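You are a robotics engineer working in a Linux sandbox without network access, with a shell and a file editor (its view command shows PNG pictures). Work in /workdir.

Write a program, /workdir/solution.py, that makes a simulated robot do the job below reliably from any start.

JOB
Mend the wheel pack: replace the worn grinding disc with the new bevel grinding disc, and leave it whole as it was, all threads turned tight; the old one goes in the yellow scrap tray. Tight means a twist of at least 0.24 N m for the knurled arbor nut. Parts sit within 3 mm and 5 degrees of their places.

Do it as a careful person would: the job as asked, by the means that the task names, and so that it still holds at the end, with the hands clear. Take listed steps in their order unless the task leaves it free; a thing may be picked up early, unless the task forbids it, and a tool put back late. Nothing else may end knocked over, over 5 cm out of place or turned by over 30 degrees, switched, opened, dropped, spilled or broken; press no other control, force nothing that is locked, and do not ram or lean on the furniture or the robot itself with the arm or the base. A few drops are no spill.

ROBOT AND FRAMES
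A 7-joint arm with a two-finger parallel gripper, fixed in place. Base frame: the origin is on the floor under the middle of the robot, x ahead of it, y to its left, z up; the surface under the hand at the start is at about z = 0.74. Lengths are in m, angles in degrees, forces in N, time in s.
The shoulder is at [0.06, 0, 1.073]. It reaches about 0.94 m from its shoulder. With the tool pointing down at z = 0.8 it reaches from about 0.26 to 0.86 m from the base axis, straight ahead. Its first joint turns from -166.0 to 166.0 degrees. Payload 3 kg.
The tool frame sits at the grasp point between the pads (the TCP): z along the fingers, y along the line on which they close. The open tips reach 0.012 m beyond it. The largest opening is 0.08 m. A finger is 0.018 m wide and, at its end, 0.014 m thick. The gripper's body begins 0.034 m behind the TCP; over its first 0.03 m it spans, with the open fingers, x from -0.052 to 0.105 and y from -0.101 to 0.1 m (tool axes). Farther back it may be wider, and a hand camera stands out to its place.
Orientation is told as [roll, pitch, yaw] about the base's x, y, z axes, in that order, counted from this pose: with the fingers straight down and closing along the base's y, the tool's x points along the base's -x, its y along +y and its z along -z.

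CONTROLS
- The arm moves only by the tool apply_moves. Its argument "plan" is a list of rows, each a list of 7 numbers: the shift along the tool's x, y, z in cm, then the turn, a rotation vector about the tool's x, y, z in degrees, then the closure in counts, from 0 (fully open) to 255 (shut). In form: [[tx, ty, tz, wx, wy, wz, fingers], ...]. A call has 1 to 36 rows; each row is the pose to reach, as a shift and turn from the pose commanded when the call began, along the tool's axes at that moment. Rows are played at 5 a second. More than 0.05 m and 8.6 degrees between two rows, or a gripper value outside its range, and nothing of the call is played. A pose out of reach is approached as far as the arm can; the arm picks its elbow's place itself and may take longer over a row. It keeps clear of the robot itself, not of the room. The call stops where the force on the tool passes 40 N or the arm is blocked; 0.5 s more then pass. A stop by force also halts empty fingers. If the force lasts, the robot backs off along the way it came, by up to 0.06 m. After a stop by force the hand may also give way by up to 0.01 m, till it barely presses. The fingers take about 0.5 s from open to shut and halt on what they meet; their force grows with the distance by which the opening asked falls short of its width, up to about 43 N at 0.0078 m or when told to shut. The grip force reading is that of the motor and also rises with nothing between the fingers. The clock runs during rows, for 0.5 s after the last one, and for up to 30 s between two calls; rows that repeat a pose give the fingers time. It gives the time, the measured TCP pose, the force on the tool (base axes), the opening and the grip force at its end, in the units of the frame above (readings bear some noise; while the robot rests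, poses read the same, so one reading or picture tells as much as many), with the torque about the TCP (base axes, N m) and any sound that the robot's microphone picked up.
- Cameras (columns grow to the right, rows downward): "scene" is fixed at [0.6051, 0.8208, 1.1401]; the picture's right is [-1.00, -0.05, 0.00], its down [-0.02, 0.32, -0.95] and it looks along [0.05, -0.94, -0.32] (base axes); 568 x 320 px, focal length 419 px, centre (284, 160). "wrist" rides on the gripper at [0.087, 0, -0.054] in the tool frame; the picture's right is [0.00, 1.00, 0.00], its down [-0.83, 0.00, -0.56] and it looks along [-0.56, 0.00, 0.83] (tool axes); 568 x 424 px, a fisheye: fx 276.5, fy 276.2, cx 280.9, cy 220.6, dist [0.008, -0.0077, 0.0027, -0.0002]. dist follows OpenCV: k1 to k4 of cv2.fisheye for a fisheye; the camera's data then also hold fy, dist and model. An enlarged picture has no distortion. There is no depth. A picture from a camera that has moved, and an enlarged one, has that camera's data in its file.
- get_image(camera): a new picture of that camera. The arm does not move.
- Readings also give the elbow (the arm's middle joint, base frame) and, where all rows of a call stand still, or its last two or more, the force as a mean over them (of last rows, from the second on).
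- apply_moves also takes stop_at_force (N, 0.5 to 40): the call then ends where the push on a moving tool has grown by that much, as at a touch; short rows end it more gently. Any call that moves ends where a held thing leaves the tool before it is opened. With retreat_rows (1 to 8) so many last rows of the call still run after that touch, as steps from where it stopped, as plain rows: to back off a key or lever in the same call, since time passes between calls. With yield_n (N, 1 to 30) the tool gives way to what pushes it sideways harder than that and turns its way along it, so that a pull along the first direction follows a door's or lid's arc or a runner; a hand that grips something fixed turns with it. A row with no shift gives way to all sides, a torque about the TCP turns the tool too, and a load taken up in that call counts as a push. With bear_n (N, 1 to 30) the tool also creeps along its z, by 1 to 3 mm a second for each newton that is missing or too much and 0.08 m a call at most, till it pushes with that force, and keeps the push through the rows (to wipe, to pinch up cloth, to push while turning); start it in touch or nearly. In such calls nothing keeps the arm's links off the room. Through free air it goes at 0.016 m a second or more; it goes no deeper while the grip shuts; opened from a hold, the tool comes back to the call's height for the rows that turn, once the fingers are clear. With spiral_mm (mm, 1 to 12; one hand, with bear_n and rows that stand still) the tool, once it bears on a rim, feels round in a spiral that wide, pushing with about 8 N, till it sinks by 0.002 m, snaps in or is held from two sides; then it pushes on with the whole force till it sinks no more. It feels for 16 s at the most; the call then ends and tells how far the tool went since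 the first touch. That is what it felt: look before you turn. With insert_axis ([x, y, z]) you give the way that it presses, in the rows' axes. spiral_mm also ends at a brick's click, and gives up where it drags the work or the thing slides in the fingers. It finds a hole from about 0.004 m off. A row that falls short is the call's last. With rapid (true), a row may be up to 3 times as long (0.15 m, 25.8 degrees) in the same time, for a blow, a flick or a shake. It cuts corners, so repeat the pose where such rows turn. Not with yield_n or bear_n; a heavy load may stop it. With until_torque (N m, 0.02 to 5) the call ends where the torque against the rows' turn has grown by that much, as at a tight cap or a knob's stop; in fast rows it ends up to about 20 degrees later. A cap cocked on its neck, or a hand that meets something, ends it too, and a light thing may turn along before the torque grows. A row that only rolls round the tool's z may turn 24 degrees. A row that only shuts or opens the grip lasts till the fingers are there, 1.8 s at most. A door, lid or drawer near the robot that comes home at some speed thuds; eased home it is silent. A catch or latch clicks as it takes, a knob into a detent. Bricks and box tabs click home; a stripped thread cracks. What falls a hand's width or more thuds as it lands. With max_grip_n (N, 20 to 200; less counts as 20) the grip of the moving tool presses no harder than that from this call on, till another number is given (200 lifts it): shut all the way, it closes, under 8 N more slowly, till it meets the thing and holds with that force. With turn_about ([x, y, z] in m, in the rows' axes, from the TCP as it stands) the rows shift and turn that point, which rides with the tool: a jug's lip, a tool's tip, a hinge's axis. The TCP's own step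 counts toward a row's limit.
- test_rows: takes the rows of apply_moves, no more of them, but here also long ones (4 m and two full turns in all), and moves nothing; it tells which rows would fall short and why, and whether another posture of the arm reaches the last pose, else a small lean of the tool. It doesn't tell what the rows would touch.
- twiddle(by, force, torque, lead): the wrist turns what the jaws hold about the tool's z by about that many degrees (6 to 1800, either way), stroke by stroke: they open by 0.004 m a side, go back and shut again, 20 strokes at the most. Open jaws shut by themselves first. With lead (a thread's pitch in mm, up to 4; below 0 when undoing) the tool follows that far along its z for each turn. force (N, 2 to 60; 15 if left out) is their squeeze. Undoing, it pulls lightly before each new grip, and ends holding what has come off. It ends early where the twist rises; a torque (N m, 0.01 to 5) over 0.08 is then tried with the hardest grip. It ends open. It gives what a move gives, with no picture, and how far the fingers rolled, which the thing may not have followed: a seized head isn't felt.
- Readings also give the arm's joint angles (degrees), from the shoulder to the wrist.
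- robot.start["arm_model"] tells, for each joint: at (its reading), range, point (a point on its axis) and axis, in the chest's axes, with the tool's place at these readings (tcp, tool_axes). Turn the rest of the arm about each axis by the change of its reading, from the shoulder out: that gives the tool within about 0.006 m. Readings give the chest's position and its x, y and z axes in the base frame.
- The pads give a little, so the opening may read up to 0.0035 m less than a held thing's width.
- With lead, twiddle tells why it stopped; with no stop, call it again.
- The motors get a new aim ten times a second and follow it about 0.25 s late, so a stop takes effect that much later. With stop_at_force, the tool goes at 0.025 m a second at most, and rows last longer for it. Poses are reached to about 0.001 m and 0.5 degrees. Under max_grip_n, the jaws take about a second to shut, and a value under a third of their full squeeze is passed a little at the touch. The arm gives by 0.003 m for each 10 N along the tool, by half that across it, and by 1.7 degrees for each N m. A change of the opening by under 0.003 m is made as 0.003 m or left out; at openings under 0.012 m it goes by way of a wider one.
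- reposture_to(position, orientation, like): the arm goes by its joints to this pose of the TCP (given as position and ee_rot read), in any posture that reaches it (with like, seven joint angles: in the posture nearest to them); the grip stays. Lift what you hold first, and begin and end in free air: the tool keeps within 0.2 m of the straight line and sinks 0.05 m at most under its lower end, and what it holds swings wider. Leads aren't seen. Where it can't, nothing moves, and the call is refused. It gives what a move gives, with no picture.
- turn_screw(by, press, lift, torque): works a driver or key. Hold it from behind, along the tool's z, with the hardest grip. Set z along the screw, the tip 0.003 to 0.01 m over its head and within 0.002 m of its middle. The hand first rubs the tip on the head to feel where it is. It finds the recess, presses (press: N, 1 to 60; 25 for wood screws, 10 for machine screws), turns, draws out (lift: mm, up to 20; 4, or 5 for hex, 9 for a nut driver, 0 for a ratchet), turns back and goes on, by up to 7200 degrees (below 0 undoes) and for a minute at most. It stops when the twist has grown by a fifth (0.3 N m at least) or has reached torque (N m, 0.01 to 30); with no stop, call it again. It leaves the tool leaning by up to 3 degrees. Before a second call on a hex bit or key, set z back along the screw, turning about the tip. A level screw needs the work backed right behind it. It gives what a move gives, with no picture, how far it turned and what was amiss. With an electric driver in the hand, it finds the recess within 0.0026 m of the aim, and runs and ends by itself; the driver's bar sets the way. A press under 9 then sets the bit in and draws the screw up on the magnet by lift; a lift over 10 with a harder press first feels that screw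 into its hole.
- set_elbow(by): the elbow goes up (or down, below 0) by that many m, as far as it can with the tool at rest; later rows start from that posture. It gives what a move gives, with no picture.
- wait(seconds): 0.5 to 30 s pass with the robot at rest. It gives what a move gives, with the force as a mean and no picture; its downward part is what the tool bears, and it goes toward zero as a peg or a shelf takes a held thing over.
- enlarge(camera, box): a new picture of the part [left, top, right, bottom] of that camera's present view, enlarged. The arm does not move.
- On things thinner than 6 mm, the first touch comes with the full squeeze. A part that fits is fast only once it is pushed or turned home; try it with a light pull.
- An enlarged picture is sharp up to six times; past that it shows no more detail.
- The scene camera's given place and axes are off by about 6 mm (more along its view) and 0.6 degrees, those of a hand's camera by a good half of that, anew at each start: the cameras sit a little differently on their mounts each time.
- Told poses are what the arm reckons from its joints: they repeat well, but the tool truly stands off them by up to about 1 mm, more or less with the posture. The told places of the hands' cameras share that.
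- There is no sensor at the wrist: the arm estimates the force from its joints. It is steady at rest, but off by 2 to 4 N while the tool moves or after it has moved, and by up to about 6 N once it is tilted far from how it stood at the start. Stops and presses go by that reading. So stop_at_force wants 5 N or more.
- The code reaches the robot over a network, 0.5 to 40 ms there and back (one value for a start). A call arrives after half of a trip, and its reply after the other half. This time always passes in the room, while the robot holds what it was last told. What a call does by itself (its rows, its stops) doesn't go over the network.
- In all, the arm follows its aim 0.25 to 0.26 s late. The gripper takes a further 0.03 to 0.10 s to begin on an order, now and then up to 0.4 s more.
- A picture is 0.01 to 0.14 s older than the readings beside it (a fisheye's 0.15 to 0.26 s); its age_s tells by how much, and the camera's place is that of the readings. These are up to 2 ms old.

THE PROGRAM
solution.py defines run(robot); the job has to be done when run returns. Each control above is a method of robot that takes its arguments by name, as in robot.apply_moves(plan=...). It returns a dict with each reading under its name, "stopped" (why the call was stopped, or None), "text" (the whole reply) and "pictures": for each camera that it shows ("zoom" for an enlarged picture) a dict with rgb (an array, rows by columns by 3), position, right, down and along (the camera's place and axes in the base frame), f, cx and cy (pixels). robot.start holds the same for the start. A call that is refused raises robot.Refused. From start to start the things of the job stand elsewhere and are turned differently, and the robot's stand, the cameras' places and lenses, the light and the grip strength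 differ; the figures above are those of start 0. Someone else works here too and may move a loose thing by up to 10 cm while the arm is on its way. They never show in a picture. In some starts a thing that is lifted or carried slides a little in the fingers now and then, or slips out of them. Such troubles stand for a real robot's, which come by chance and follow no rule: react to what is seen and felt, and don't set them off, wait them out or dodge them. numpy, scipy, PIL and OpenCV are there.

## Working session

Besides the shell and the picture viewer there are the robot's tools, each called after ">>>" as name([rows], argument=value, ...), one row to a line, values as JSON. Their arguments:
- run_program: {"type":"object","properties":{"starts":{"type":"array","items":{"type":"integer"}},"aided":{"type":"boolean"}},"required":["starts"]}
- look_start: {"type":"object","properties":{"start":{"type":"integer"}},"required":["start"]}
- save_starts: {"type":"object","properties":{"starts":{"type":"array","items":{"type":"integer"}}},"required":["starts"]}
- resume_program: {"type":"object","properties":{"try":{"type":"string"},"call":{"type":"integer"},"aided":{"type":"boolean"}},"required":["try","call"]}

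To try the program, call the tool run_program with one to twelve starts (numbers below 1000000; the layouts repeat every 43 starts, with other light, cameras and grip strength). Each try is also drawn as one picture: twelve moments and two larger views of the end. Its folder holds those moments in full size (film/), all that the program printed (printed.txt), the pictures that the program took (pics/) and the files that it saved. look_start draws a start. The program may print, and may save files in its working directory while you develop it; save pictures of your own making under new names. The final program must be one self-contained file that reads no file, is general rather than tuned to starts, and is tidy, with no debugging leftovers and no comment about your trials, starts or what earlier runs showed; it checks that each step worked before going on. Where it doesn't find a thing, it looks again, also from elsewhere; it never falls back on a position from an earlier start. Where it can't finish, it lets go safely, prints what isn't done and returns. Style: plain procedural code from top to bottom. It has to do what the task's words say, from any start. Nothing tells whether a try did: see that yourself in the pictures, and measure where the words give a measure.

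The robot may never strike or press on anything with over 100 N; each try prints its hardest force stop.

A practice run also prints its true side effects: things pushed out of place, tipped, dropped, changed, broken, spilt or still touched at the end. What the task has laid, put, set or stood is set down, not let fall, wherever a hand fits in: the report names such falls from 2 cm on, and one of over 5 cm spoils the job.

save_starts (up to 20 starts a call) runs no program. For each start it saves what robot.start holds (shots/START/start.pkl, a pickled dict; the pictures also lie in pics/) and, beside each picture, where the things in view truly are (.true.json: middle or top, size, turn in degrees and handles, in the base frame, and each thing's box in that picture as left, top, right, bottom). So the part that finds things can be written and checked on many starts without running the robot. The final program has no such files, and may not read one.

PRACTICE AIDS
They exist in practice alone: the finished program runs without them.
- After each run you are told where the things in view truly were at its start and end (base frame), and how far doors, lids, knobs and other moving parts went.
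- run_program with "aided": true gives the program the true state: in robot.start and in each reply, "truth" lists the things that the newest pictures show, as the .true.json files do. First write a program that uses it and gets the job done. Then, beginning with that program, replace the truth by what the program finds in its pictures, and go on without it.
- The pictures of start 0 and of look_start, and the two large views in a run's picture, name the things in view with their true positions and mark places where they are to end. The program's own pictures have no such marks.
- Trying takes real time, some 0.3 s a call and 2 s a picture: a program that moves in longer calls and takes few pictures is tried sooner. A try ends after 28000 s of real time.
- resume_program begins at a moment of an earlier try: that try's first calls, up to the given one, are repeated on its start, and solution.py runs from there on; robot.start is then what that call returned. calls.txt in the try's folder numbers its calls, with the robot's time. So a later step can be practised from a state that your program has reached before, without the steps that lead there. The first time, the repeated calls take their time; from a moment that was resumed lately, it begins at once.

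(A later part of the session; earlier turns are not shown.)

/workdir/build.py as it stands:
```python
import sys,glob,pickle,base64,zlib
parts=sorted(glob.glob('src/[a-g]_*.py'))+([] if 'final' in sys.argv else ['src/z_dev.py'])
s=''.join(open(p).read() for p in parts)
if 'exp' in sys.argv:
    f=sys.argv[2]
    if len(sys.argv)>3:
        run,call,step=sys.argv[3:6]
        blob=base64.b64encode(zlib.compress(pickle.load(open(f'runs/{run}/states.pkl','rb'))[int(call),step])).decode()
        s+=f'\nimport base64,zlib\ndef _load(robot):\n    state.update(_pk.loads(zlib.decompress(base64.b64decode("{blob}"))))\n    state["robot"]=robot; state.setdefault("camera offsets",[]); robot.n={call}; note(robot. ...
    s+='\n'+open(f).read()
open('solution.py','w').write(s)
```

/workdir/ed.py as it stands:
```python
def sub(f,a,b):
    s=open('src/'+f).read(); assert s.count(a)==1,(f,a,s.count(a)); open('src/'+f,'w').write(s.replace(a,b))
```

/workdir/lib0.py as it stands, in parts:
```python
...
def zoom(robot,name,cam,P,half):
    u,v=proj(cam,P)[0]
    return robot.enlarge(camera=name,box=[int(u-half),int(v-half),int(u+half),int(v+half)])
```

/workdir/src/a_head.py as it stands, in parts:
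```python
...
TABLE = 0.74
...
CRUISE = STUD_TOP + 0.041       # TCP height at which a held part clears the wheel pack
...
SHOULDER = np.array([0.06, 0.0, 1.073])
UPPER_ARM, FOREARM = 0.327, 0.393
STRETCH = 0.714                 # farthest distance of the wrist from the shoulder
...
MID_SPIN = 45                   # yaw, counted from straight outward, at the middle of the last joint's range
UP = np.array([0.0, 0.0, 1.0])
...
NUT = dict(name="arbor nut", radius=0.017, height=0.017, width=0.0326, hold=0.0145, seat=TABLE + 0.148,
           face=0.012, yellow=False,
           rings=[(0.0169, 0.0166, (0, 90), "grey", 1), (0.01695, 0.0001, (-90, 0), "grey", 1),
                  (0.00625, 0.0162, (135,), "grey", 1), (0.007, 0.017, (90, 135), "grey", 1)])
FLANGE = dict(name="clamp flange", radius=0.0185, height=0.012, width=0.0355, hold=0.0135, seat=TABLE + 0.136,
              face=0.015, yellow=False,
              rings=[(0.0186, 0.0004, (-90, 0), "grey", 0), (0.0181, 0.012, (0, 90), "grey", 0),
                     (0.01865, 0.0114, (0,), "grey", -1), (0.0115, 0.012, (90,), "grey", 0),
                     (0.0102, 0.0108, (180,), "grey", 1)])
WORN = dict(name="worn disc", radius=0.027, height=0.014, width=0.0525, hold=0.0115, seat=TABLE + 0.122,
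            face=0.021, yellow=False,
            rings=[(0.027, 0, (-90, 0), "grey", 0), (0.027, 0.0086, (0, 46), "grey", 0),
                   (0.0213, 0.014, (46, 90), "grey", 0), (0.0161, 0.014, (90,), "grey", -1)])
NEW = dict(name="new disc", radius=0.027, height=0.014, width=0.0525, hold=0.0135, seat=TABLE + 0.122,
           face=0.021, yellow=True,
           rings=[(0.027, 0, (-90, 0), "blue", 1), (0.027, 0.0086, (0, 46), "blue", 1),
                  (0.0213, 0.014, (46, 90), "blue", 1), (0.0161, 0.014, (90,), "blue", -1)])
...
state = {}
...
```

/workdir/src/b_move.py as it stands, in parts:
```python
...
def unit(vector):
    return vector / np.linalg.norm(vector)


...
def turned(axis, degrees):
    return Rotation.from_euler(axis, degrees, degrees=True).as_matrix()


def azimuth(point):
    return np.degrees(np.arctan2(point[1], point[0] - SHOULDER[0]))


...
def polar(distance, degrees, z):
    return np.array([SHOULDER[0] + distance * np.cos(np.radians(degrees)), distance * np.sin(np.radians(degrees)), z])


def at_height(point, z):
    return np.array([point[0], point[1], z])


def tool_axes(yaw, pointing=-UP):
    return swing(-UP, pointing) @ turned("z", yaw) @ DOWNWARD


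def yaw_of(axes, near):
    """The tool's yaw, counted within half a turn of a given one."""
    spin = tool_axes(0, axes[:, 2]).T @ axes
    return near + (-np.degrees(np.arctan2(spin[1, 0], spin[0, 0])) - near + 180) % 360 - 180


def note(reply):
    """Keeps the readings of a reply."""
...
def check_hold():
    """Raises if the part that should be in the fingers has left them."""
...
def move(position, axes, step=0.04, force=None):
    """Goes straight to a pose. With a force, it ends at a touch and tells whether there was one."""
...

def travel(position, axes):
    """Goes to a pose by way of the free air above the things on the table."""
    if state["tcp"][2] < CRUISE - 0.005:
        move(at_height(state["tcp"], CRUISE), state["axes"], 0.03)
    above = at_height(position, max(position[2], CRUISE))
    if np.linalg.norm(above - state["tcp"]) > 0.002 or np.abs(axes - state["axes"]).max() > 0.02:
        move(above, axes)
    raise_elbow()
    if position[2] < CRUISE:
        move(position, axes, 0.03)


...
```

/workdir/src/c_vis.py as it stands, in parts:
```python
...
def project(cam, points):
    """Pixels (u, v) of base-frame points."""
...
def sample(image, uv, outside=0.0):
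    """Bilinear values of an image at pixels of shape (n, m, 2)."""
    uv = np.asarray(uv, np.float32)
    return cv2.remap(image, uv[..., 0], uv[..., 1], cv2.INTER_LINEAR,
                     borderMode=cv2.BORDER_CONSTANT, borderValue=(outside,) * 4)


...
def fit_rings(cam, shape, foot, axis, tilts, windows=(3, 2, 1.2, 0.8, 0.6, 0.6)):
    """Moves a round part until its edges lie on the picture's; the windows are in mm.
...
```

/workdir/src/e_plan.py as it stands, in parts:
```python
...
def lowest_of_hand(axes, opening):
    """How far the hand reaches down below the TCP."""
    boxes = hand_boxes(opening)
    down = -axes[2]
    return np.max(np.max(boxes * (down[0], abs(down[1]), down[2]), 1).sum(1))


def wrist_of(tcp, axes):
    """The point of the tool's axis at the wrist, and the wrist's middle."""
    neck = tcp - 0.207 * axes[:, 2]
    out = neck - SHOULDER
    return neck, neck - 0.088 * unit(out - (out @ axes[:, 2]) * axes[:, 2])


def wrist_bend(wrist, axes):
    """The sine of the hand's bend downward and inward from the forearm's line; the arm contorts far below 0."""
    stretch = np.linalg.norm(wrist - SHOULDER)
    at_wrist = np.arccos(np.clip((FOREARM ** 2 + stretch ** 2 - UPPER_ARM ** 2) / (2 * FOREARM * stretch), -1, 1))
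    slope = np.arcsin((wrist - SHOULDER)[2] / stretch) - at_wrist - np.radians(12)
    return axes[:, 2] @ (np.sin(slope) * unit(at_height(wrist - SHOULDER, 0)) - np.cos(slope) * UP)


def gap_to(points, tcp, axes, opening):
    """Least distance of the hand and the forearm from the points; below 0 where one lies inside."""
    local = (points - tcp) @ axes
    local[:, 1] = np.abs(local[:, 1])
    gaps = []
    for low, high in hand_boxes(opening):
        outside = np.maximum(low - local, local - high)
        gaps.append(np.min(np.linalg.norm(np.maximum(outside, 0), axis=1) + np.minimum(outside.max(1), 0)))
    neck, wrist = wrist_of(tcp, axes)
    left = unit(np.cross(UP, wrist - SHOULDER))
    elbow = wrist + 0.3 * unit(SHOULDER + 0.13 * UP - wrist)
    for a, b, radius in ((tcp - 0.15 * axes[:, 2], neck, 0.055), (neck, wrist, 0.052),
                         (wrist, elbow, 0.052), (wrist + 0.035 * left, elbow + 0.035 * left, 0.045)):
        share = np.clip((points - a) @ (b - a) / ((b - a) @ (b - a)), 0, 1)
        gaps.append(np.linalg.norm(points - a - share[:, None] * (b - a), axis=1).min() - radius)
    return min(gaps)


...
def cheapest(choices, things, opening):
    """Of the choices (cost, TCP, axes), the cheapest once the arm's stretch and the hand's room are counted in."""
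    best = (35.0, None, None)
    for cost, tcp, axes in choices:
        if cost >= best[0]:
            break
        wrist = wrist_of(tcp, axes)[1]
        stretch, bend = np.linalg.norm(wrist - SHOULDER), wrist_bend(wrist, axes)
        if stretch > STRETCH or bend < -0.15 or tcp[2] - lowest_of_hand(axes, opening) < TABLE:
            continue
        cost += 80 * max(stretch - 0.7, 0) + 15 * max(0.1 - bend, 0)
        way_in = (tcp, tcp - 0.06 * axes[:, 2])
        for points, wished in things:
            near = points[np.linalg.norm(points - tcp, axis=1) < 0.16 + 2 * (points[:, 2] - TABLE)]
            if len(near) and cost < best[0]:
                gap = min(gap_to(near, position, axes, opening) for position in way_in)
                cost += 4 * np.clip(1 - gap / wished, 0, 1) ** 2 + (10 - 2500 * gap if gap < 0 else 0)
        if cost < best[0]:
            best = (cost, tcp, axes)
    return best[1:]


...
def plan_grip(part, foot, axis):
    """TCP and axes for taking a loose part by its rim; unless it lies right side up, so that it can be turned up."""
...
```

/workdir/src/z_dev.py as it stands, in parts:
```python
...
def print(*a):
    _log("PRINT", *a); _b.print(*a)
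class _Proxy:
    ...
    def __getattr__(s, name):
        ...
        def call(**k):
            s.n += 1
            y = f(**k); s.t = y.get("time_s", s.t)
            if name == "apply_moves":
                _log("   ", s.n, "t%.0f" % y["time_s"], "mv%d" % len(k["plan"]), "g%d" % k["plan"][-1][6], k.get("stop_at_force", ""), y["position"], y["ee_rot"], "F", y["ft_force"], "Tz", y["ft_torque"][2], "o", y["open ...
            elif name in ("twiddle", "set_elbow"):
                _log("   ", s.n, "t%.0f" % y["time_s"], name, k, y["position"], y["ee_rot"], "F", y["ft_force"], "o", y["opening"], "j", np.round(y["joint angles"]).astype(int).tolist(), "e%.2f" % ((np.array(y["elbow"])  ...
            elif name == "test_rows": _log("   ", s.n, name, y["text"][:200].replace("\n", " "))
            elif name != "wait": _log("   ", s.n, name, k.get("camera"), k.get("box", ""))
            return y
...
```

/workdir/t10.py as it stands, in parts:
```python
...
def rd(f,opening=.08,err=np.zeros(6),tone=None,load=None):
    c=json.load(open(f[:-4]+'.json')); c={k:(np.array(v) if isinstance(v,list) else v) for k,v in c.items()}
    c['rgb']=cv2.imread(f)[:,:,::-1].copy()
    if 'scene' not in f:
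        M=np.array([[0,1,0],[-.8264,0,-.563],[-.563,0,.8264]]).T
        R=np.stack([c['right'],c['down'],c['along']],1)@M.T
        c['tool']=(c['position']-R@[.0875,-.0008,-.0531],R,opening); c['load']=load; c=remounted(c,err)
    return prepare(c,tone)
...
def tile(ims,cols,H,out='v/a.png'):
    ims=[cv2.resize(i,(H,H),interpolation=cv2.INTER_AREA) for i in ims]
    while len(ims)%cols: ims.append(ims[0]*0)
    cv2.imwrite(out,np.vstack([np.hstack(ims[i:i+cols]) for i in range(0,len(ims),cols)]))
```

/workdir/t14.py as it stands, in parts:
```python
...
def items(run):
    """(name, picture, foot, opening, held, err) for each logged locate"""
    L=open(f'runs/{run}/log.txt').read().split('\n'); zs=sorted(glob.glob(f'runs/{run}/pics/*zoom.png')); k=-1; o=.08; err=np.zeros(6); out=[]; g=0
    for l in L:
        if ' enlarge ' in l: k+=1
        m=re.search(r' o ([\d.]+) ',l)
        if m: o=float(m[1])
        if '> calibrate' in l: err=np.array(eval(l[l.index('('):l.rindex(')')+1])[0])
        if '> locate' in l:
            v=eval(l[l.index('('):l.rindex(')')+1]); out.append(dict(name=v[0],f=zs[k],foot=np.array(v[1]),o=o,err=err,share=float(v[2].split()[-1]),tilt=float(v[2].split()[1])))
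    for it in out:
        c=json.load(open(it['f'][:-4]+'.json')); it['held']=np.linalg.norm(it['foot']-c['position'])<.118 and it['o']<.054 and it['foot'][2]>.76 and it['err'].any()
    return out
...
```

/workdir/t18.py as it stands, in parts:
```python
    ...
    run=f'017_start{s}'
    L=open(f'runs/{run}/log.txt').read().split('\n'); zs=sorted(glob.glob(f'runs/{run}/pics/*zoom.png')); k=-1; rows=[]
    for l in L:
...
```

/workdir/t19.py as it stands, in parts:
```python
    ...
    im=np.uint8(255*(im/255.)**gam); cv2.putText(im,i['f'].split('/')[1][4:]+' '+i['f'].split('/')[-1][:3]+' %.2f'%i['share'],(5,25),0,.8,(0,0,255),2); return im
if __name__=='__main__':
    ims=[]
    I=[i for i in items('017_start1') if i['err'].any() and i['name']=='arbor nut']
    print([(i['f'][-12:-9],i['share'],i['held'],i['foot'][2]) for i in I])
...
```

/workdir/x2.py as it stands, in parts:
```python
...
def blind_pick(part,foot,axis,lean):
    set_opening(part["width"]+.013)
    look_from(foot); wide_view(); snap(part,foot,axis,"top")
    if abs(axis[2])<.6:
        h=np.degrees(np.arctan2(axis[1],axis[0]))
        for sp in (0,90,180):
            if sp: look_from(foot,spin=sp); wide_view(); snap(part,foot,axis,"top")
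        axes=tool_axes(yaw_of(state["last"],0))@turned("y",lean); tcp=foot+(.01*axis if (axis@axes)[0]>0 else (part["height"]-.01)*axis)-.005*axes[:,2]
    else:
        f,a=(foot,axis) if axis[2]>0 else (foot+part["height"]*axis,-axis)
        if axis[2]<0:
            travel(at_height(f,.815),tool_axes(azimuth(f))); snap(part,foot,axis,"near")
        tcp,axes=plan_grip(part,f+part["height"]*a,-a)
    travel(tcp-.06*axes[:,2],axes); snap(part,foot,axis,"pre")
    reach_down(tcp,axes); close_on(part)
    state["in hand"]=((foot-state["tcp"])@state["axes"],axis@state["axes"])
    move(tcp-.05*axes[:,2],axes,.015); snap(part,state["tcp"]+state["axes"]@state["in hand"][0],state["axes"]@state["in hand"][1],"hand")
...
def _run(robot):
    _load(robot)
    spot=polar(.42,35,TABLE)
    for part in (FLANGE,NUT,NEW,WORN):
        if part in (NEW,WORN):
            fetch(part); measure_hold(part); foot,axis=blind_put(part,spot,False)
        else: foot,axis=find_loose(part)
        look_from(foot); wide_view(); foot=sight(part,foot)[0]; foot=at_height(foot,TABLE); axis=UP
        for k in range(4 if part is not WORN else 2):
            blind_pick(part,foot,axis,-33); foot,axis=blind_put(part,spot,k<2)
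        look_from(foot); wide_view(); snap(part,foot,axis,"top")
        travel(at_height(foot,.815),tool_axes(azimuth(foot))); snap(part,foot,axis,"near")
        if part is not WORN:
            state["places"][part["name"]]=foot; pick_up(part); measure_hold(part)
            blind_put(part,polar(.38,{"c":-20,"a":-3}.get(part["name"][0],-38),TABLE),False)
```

```bash
cd /workdir && grep -v "enlarge\|get_image\|locate\|> sight\|test_rows\|^ *File\|\^\^\|mv[12] " runs/021_start0/log.txt | sed 's/ F \[.*\] Tz [^ ]*//; s/stopped in.*//; s/,//g; s/0\././g; s/^ *//' | grep -v SNAP | awk '/PUT|plan_/||/ 6 \[/||/ 7 \[/||NR>48' | cut -c1-140 | head -40; cat > t20.py <<'E'
exec(open('t10.py').read())
import re
def snaps(run):
    L=open(f'runs/{run}/log.txt').read().split('\n'); zs=sorted(glob.glob(f'runs/{run}/pics/*zoom.png')); k=-1; out=[]
    for l in L:
        if ' enlarge ' in l: k+=1
        if l.startswith('SNAP'):
            n,t,f,a,o=[x.strip() for x in l[5:].split('|')]; out.append(dict(name=n,tag=t,foot=np.array(eval(f)),axis=np.array(eval(a)),o=float(o),f=zs[k]))
    return out
P={p['name']:p for p in (NUT,FLANGE,WORN,NEW)}
def crop(i,gam=.7,size=None):
    c=rd(i['f'],i['o']); p=P[i['name']]; m=i['foot']+p['height']/2*i['axis']; u,v=project(c,m); r=c['f']*(size or p['radius']+.009)/np.linalg.norm(m-c['position'])
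    im=cv2.warpAffine(c['rgb'][:,:,::-1],np.array([[200/r,0,200-u*200/r],[0,200/r,200-v*200/r]]),(400,400),flags=cv2.INTER_CUBIC)
    im=np.uint8(255*(im/255.)**gam); cv2.putText(im,i['f'].split('/')[-1][:3]+' '+i['tag']+' %.1f'%i['axis'][2],(5,30),0,1,(0,0,255),2); return im
if __name__=='__main__':
    S=snaps(sys.argv[1])[int(sys.argv[2]):int(sys.argv[3])]; print(len(S)); tile([crop(i) for i in S],int(sys.argv[4]),int(sys.argv[5]))
E
python t20.py 021_start0 0 18 6 250
```

```text
> plan_grip ([.4183 -.0903 .7565] 'spin 91 lean 33') .1s
129 t306 mv7 g100 7 [.418 -.0903 .7561] [.1 -33.1 76.3] o .0486 j [-5 22 -15 147 72 41 -164] e.01  
> plan_release ([.4067 .244 .7645] 'spin 10 lean 60') .1s
139 t322 mv15 g255 6 [.4063 .2438 .7626] [.4 59.8 45.1] o .0355 j [21 49 19 101 -17 93 6] e-.05 
PUT [.3994 .2365 .7589] [.7081 .7044 -.0489]
166 t356 mv7 g100 7 [.3949 .232 .7625] [.0 -32.9 45.0] o .0486 j [35 22 0 144 164 19 -173] e.00  
> plan_release ([.4068 .2435 .7613] 'spin 10 lean 57') .1s
178 t373 mv15 g255 6 [.4061 .2435 .7595] [-.4 57.0 44.7] o .0355 j [15 49 25 104 -21 91 9] e-.07 
PUT [.4034 .2409 .7531] [.0058 -.0033 -1.0]
> plan_grip ([.4004 .2438 .7565] 'spin -81 lean 33') .0s
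199 t398 mv7 g100 7 [.4003 .2439 .7564] [.1 -33.2 -45.1] o .0486 j [-73 -45 129 148 8 11 100] e.23  
> plan_release ([.4073 .244 .7646] 'spin 10 lean 60') .1s
205 t402 mv5 g255  [.3809 .2626 .9447] [.1 -33.0 -45.0] o .0352 j [-24 -30 76 152 -6 39 99] e.16  
206 t407 mv22 g255  [.4032 .2462 .9452] [-25.0 48.5 19.5] o .0352 j [-93 -32 129 112 6 99 -4] e.12  
207 t409 mv4 g255  [.4074 .2446 .9454] [.0 6.2 45.2] o .0352 j [-102 -36 135 105 7 108 -22] e.12  
208 t410 set_elbow {'by': .3} [.4077 .244 .945] [-.2 6.2 45.0] F [-.2 .3 .3] o .0352 j [-117 -30 152 105 1 108 -14] e.07 None None
209 t411 mv5 g255  [.407 .2448 .8048] [.6 6.1 45.7] o .0352 j [-108 -51 142 103 15 96 -23] e.13  
211 t416 mv15 g255 6 [.4069 .2448 .7628] [.3 6.0 45.2] o .0352 j [-109 -56 144 101 17 94 -23] e.14 
213 t418 mv3 g113  [.4439 .2809 .7928] [.3 6.0 45.2] o .0451 j [-110 -60 141 88 19 103 -24] e.13  
PUT [.3993 .2375 .7588] [-.7099 -.7024 .0506]
215 t421 mv6 g100  [.444 .281 .9449] [.3 59.9 45.2] o .0483 j [-105 -46 134 90 12 115 -25] e.12  
216 t424 mv14 g100  [.4039 .2421 .9448] [-.1 .2 35.3] o .0483 j [-86 19 119 150 -25 43 18] e-.09  
217 t425 set_elbow {'by': .3} [.404 .2422 .9446] [-.1 .3 35.3] F [1.3 .2 .2] o .0483 j [-96 15 129 150 -18 41 13] e-.07 None None
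222 t430 mv13 g100  [.4037 .242 .945] [.0 .2 125.3] o .0483 j [-80 23 113 149 -31 45 -67] e-.12  
223 t432 set_elbow {'by': .3} [.4035 .2418 .9451] [.0 .1 125.2] F [.4 1.2 -2.4] o .0483 j [-100 14 134 151 -16 40 -78] e-.06 None None
228 t437 mv13 g100  [.4034 .2419 .9447] [.0 .0 -144.7] o .0483 j [-86 19 119 150 -26 43 -161] e-.10  
229 t438 set_elbow {'by': .3} [.4034 .2417 .9445] [.0 .0 -145.0] F [-.3 2.1 -1.8] o .0483 j [-94 16 127 150 -19 41 -166] e-.07 None None
234 t445 mv22 g100  [.3806 .2182 .9448] [-17.7 -17.0 93.0] o .0483 j [-117 23 137 169 -42 8 -30] e-.08  
235 t447 mv8 g100  [.3713 .2092 .9451] [.1 -33.1 44.6] o .0483 j [-138 17 153 174 -52 -11 22] e-.04  
236 t447 mv5 g100  [.3725 .2101 .926] [.4 -32.8 45.1] o .0483 j [-146 11 162 174 -48 -17 19] e-.03  
PRINT ion.py" line 194 in travel
move(position axes .03)
raise Setback(f"a move was cut short ({stopped or 'out of reach'})")
<run_path>.Setback: a move was cut short (out of reach)
15
```

View /workdir/v/a.png

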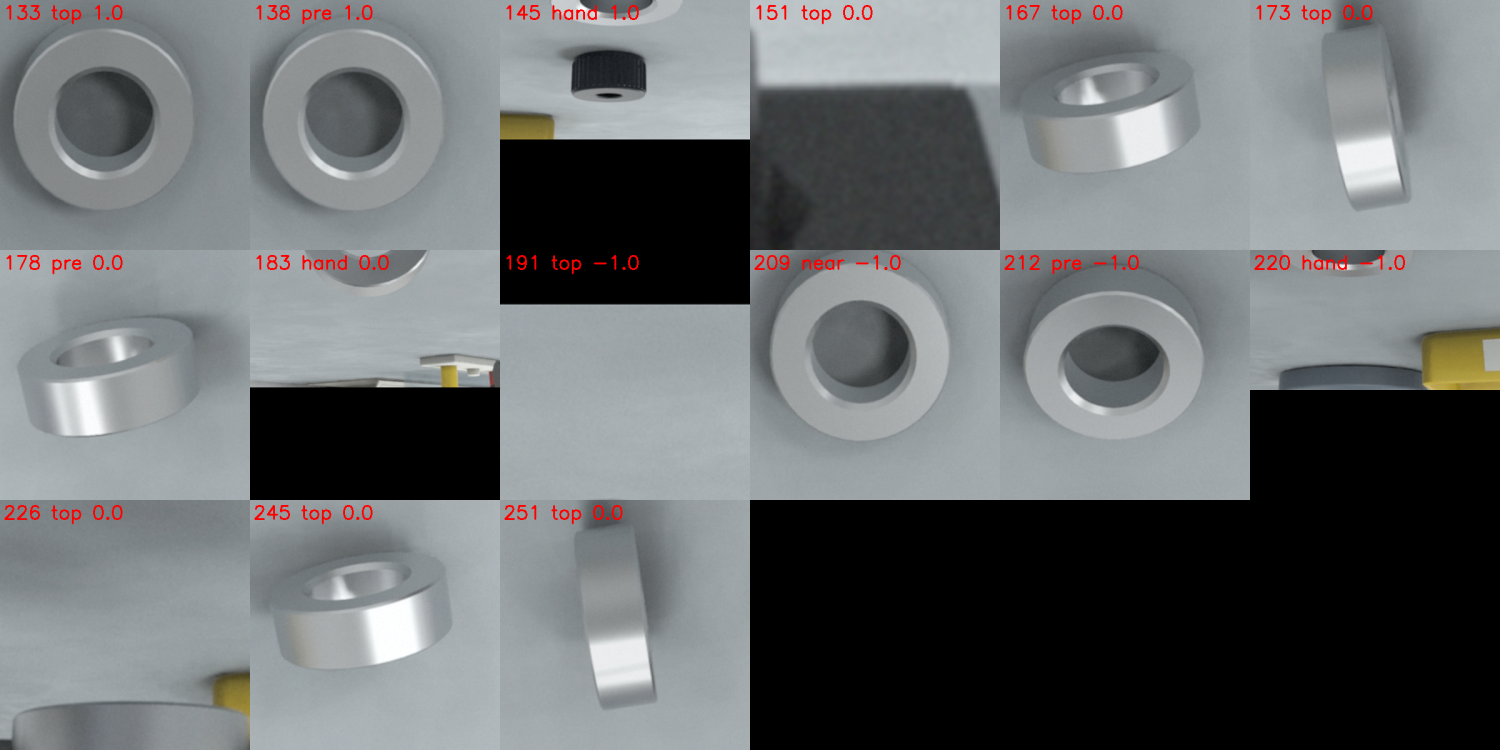

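```bash
cd /workdir; python - <<'E'
from ed import sub
s=open('src/e_plan.py').read()
a=s.index('def wrist_bend'); b=s.index('def gap_to')
s=s[:a]+'''def strain(tcp, axes):
    """A cost for how near a pose takes the arm to its full stretch, or the wrist to a contortion."""
    out = wrist_of(tcp, axes)[1] - SHOULDER
    stretch = np.linalg.norm(out)
    if stretch > STRETCH:
        return np.inf
    at_wrist = np.arccos((FOREARM ** 2 + stretch ** 2 - UPPER_ARM ** 2) / (2 * FOREARM * stretch))
    slope = np.arcsin(out[2] / stretch) - at_wrist - np.radians(12)
    inward = axes[:, 2] @ (np.sin(slope) * unit(at_height(out, 0)) - np.cos(slope) * UP)
    sideways = np.degrees(np.arctan2(axes[:, 2] @ unit(np.cross(UP, out)), max(inward, 0) + 0.1))
    spin = yaw_of(axes, azimuth(tcp) + MID_SPIN) - azimuth(tcp) + sideways
    return (80 * max(stretch - 0.7, 0) + 15 * max(0.1 - inward, 0) + 100 * max(-0.1 - inward, 0)
            + (sideways / 40) ** 2 + max(abs(spin - MID_SPIN) - 145, 0))


'''+s[b:]
open('src/e_plan.py','w').write(s)
sub('e_plan.py','''        wrist = wrist_of(tcp, axes)[1]
        stretch, bend = np.linalg.norm(wrist - SHOULDER), wrist_bend(wrist, axes)
        if stretch > STRETCH or bend < -0.15 or tcp[2] - lowest_of_hand(axes, opening) < TABLE:
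            continue
        cost += 80 * max(stretch - 0.7, 0) + 15 * max(0.1 - bend, 0)
''','''        if tcp[2] - lowest_of_hand(axes, opening) < TABLE:
            continue
        cost += strain(tcp, axes)
''')
sub('e_plan.py','''            near = points[np.linalg.norm(points - tcp, axis=1) < 0.16 + 2 * (points[:, 2] - TABLE)]
            if len(near) and cost < best[0]:
''','''            if cost >= best[0]:
                break
            near = points[np.linalg.norm(points - tcp, axis=1) < 0.2 + 2 * (points[:, 2] - TABLE)]
            if len(near):
''')
sub('b_move.py','''def travel(position, axes):
    """Goes to a pose by way of the free air above the things on the table."""
    if state["tcp"][2] < CRUISE - 0.005:
        move(at_height(state["tcp"], CRUISE), state["axes"], 0.03)
''','''def untangle():
    """Takes the arm back to its plain posture, high above the table, if it has wound itself up."""
    if abs(state["joints"][2]) > 70 or abs(state["joints"][4]) > 100:
        heading = azimuth(state["tcp"])
        move(at_height(state["tcp"], 1.04), state["axes"])
        state["aim"] = polar(0.45, heading, 1.06)
        note(state["robot"].reposture_to(position=state["aim"].tolist(), orientation=[0, 0, heading],
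                                         like=[heading, -15, 0, 135, 0, 60, 0]))
        check_hold()


def travel(position, axes):
    """Goes to a pose by way of the free air above the things on the table."""
    if state["tcp"][2] < CRUISE - 0.005:
        move(at_height(state["tcp"], CRUISE), state["axes"], 0.03)
    untangle()
''')
s=open('src/z_dev.py').read(); s=s.replace('("twiddle", "set_elbow")','("twiddle", "set_elbow", "reposture_to")'); open('src/z_dev.py','w').write(s)
s=open('t20.py').read(); s=s.replace("k=-1; out=[]","k=len(zs)-sum(' enlarge ' in l for l in L)-1; out=[]"); open('t20.py','w').write(s)
s=open('t14.py').read(); s=s.replace("k=-1; o=.08","k=len(zs)-sum(' enlarge ' in l for l in L)-1; o=.08"); open('t14.py','w').write(s)
s=open('x2.py').read()
s=s.replace('''axes=tool_axes(yaw_of(state["last"],0))@turned("y",lean); tcp=foot+(.01*axis if (axis@axes)[0]>0 else (part["height"]-.01)*axis)-.005*axes[:,2]''','''tcp,axes=plan_grip(part,*((foot,axis) if lean<0 else (foot+part["height"]*axis,-axis)))''')
s=s.replace('blind_pick(part,foot,axis,-33)','blind_pick(part,foot,axis,1 if k<2 else -1)').replace('(FLANGE,NUT,NEW,WORN)','(NUT,NEW,FLANGE,WORN)').replace('for sp in (0,90,180)','for sp in (0,60,150)')
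open('x2.py','w').write(s)
E
python build.py exp x2.py 016_start0 84 scrap && python -c "import solution"
```

```text
(no output)
```

>>> resume_program(try="016_start0", call=84)

```text
start 0: the program ran to its end; ended at 339 s after 64 calls; force stops 0; side effects: pack nut is still touched; picture: runs/022_start0/film.png
truly, at the start (base frame, m): grinding arbor middle [0.619, 0.014, 0.822], turned -79.0 degrees; blue spacer middle [0.619, 0.014, 0.792], turned -79.0 degrees; flat grinding disc middle [0.619, 0.014, 0.804], turned -79.0 degrees; red spacer middle [0.619, 0.014, 0.817], turned -79.0 degrees; conical grinding disc middle [0.619, 0.014, 0.834], turned -79.0 degrees; purple spacer middle [0.619, 0.014, 0.853], turned -79.0 degrees; bevel grinding disc middle [0.755, -0.247, 0.759], turned 98.0 degrees; clamp flange middle [0.619, 0.014, 0.882], turned -79.0 degrees; knurled arbor nut middle [0.619, 0.014, 0.896], turned -79.0 degrees; worn grinding disc middle [0.619, 0.014, 0.869], turned -79.0 degrees; yellow scrap tray top [0.613, 0.195, 0.744], turned -117.0 degrees
truly, at the end (base frame, m): grinding arbor middle [0.619, 0.014, 0.822], turned -79.0 degrees; blue spacer middle [0.619, 0.014, 0.792], turned -79.0 degrees; flat grinding disc middle [0.619, 0.014, 0.804], turned -79.0 degrees; red spacer middle [0.619, 0.014, 0.817], turned -79.0 degrees; conical grinding disc middle [0.619, 0.014, 0.834], turned -79.0 degrees; purple spacer middle [0.619, 0.014, 0.853], turned -79.0 degrees; bevel grinding disc middle [0.755, -0.247, 0.759], turned 98.0 degrees; clamp flange middle [0.419, -0.087, 0.746], turned -94.0 degrees; knurled arbor nut middle [0.422, 0.21, 0.756], turned -44.0 degrees; worn grinding disc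 middle [0.619, 0.014, 0.869], turned -79.0 degrees; yellow scrap tray top [0.613, 0.195, 0.744], turned -117.0 degrees; scrap tray middle [0.613, 0.195, 0.754], turned -117.0 degrees
52, in blind_pick
    reach_down(tcp,axes); close_on(part)
    ~~~~~~~~~~^^^^^^^^^^
  File "solution.py", line 1016, in reach_down
    raise Setback("the fingers met something on their way down")
<run_path>.Setback: the fingers met something on their way down

sim time 339.0 calls 148
```

```bash
cd /workdir && cat > xl.sh <<'E'
grep -v "enlarge\|get_image\|> sight\|test_rows\|^ *File\|\^\^\|mv[12] \|SNAP\|match_s" runs/$1/log.txt | sed 's/ Tz [^ ]*//; s/stopped in.*/STOP/; s/,//g; s/0\././g; s/^ *//' | awk '/PUT|plan_|repost|PRINT/||/ [67] \[/' | cut -c1-140
E
sh xl.sh 022_start0; python t20.py 022_start0 0 18 7 210
```

```text
> plan_grip ([.4503 .0102 .7575] 'spin 121 lean 33') .1s
111 t293 mv7 g109 7 [.4504 .0099 .7574] [.1 -32.9 122.5] F [.0 .7 -.5] o .0448 j [6 26 -11 138 43 47 -166] e-.00  
> plan_release ([.4044 .2414 .7646] 'spin 10 lean 60') .1s
122 t310 mv15 g255 6 [.4041 .241 .7629] [.0 59.9 45.0] F [-.4 2.2 1.1] o .033 j [37 46 1 103 -7 90 -3] e.01 STOP
PUT [.3978 .2345 .7581] [.7052 .7073 -.0489]
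> plan_grip ([.3967 .2335 .762] 'spin 10 lean 0') .0s
148 t339 mv7 g109 7 [.3966 .2335 .785] [-.2 .1 45.3] F [-1.1 .8 .6] o .0458 j [37 16 -2 153 2 11 -12] e.00 STOP
PRINT 52 in blind_pick
7
```

View /workdir/v/a.png

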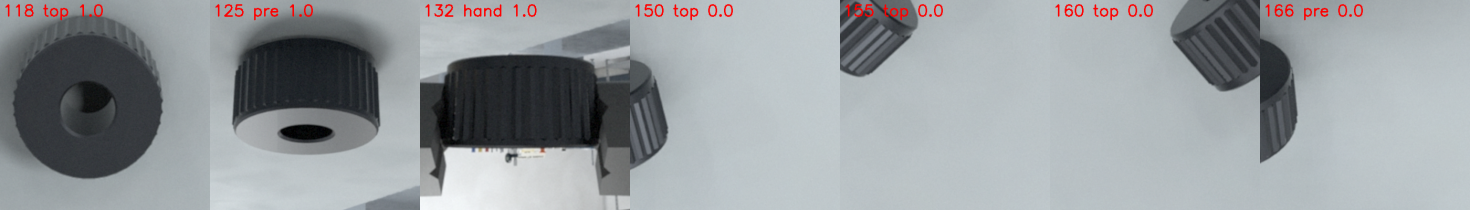

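```bash
cd /workdir && cat > t21.py <<'E'
exec(open('t14.py').read().split("if __name__")[0])
import matplotlib; matplotlib.use('Agg'); import matplotlib.pyplot as plt
OUT=dict(NUT,rings=NUT['rings'][:2])
fig,ax=plt.subplots(2,3,figsize=(15,6))
for run in sorted(glob.glob('runs/017_*')):
    run=run[5:]
    for i in items(run):
        if not(i['err'].any() and i['name']=='arbor nut' and (i['held'] or i['foot'][2]<.76) and i['tilt']<5 and i['share']>.7): continue
        inv=run=='017_start1' and int(i['f'][-12:-9])>80
        c=rd(i['f'],i['o'],i['err']); f,a,sh=fit_rings(c,OUT,i['foot'],UP,False,(1,.6,.6))
        d=np.linalg.norm(f-c['position']); away=unit(at_height(f-c['position'],0)); side=np.cross(UP,away)
        r=np.arange(.004,.0095,.00005); t=np.radians(np.arange(-50,51,2))
        pts=f+.017*UP+r[None,:,None]*(np.cos(t)[:,None,None]*away+np.sin(t)[:,None,None]*side)
        g=sample(c['grey'],project(c,pts)); g=g-g[:,-10:].mean(1,keepdims=True)
        ax[int(inv),0 if d<.13 else 1 if d<.2 else 2].plot(r*1000,np.abs(g).mean(0),lw=.7)
for x in ax.flat: x.grid(); x.set_ylim(0,1)
plt.tight_layout(); plt.savefig('v/a.png',dpi=80)
E
python t21.py
```

```text
Traceback (most recent call last):
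  File "/workdir/t21.py", line 2, in <module>
    import matplotlib; matplotlib.use('Agg'); import matplotlib.pyplot as plt
    ^^^^^^^^^^^^^^^^^
ModuleNotFoundError: No module named 'matplotlib'
```

View /workdir/v/a.png

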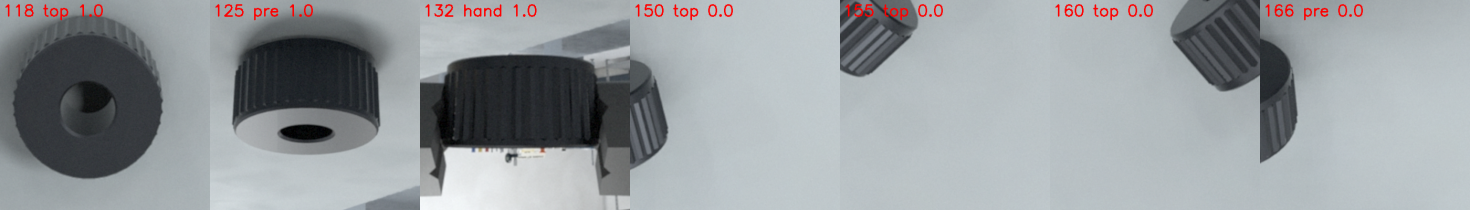

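```bash
cd /workdir && cat > t21.py <<'E'
exec(open('t14.py').read().split("if __name__")[0])
OUT=dict(NUT,rings=NUT['rings'][:2]); R={}
for run in sorted(glob.glob('runs/017_*')):
    run=run[5:]
    for i in items(run):
        if not(i['err'].any() and i['name']=='arbor nut' and (i['held'] or i['foot'][2]<.76) and i['tilt']<5 and i['share']>.7): continue
        inv=run=='017_start1' and int(i['f'][-12:-9])>80
        c=rd(i['f'],i['o'],i['err']); f,a,sh=fit_rings(c,OUT,i['foot'],UP,False,(1,.6,.6))
        d=np.linalg.norm(f-c['position']); away=unit(at_height(f-c['position'],0)); side=np.cross(UP,away)
        r=np.arange(.004,.0095,.00005); t=np.radians(np.arange(0,360,3))
        pts=f+.017*UP+r[None,:,None]*(np.cos(t)[:,None,None]*away+np.sin(t)[:,None,None]*side)
        g=sample(c['grey'],project(c,pts)); g=np.abs(g-g[:,-10:].mean(1,keepdims=True))
        band=lambda lo,hi: g[:,(r>lo)&(r<hi)].mean()
        e=np.array([r[np.flatnonzero(x>.06)[-1]] if (x>.06).any() else 0 for x in g])
        R.setdefault((inv,0 if d<.13 else 1 if d<.2 else 2),[]).append('%.1f/%.1f'%(1000*np.median(e),1000*np.percentile(e,70)))
for k in sorted(R): print(k,' '.join(R[k][:22]))
E
python t21.py
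```

```text
(False, 0) 7.1/7.1 7.0/7.2 7.1/7.3 7.1/7.3 7.1/7.3 7.1/7.2 7.0/7.0 6.8/7.2 7.1/7.4 7.0/7.1 7.0/7.2 7.1/7.5 7.1/7.5 7.0/7.1 7.1/7.6 7.0/7.1 7.0/7.2 7.0/7.3 7.1/7.4 7.0/7.3 6.9/7.2 7.0/7.4
(False, 1) 6.9/7.0 7.0/7.0 6.9/7.0 7.0/7.1 6.9/6.9 6.9/6.9 6.9/7.0 6.9/7.0 6.9/7.0 6.9/7.0 6.9/7.0 6.9/7.0 6.9/7.1
(False, 2) 7.0/7.0 6.9/7.0 6.9/7.0 7.0/7.0 7.0/7.0
(True, 0) 7.6/7.8 7.6/7.7 7.7/7.8
(True, 1) 7.5/7.6 7.6/7.7 7.5/7.6
(True, 2) 7.6/7.6 7.6/7.6
```

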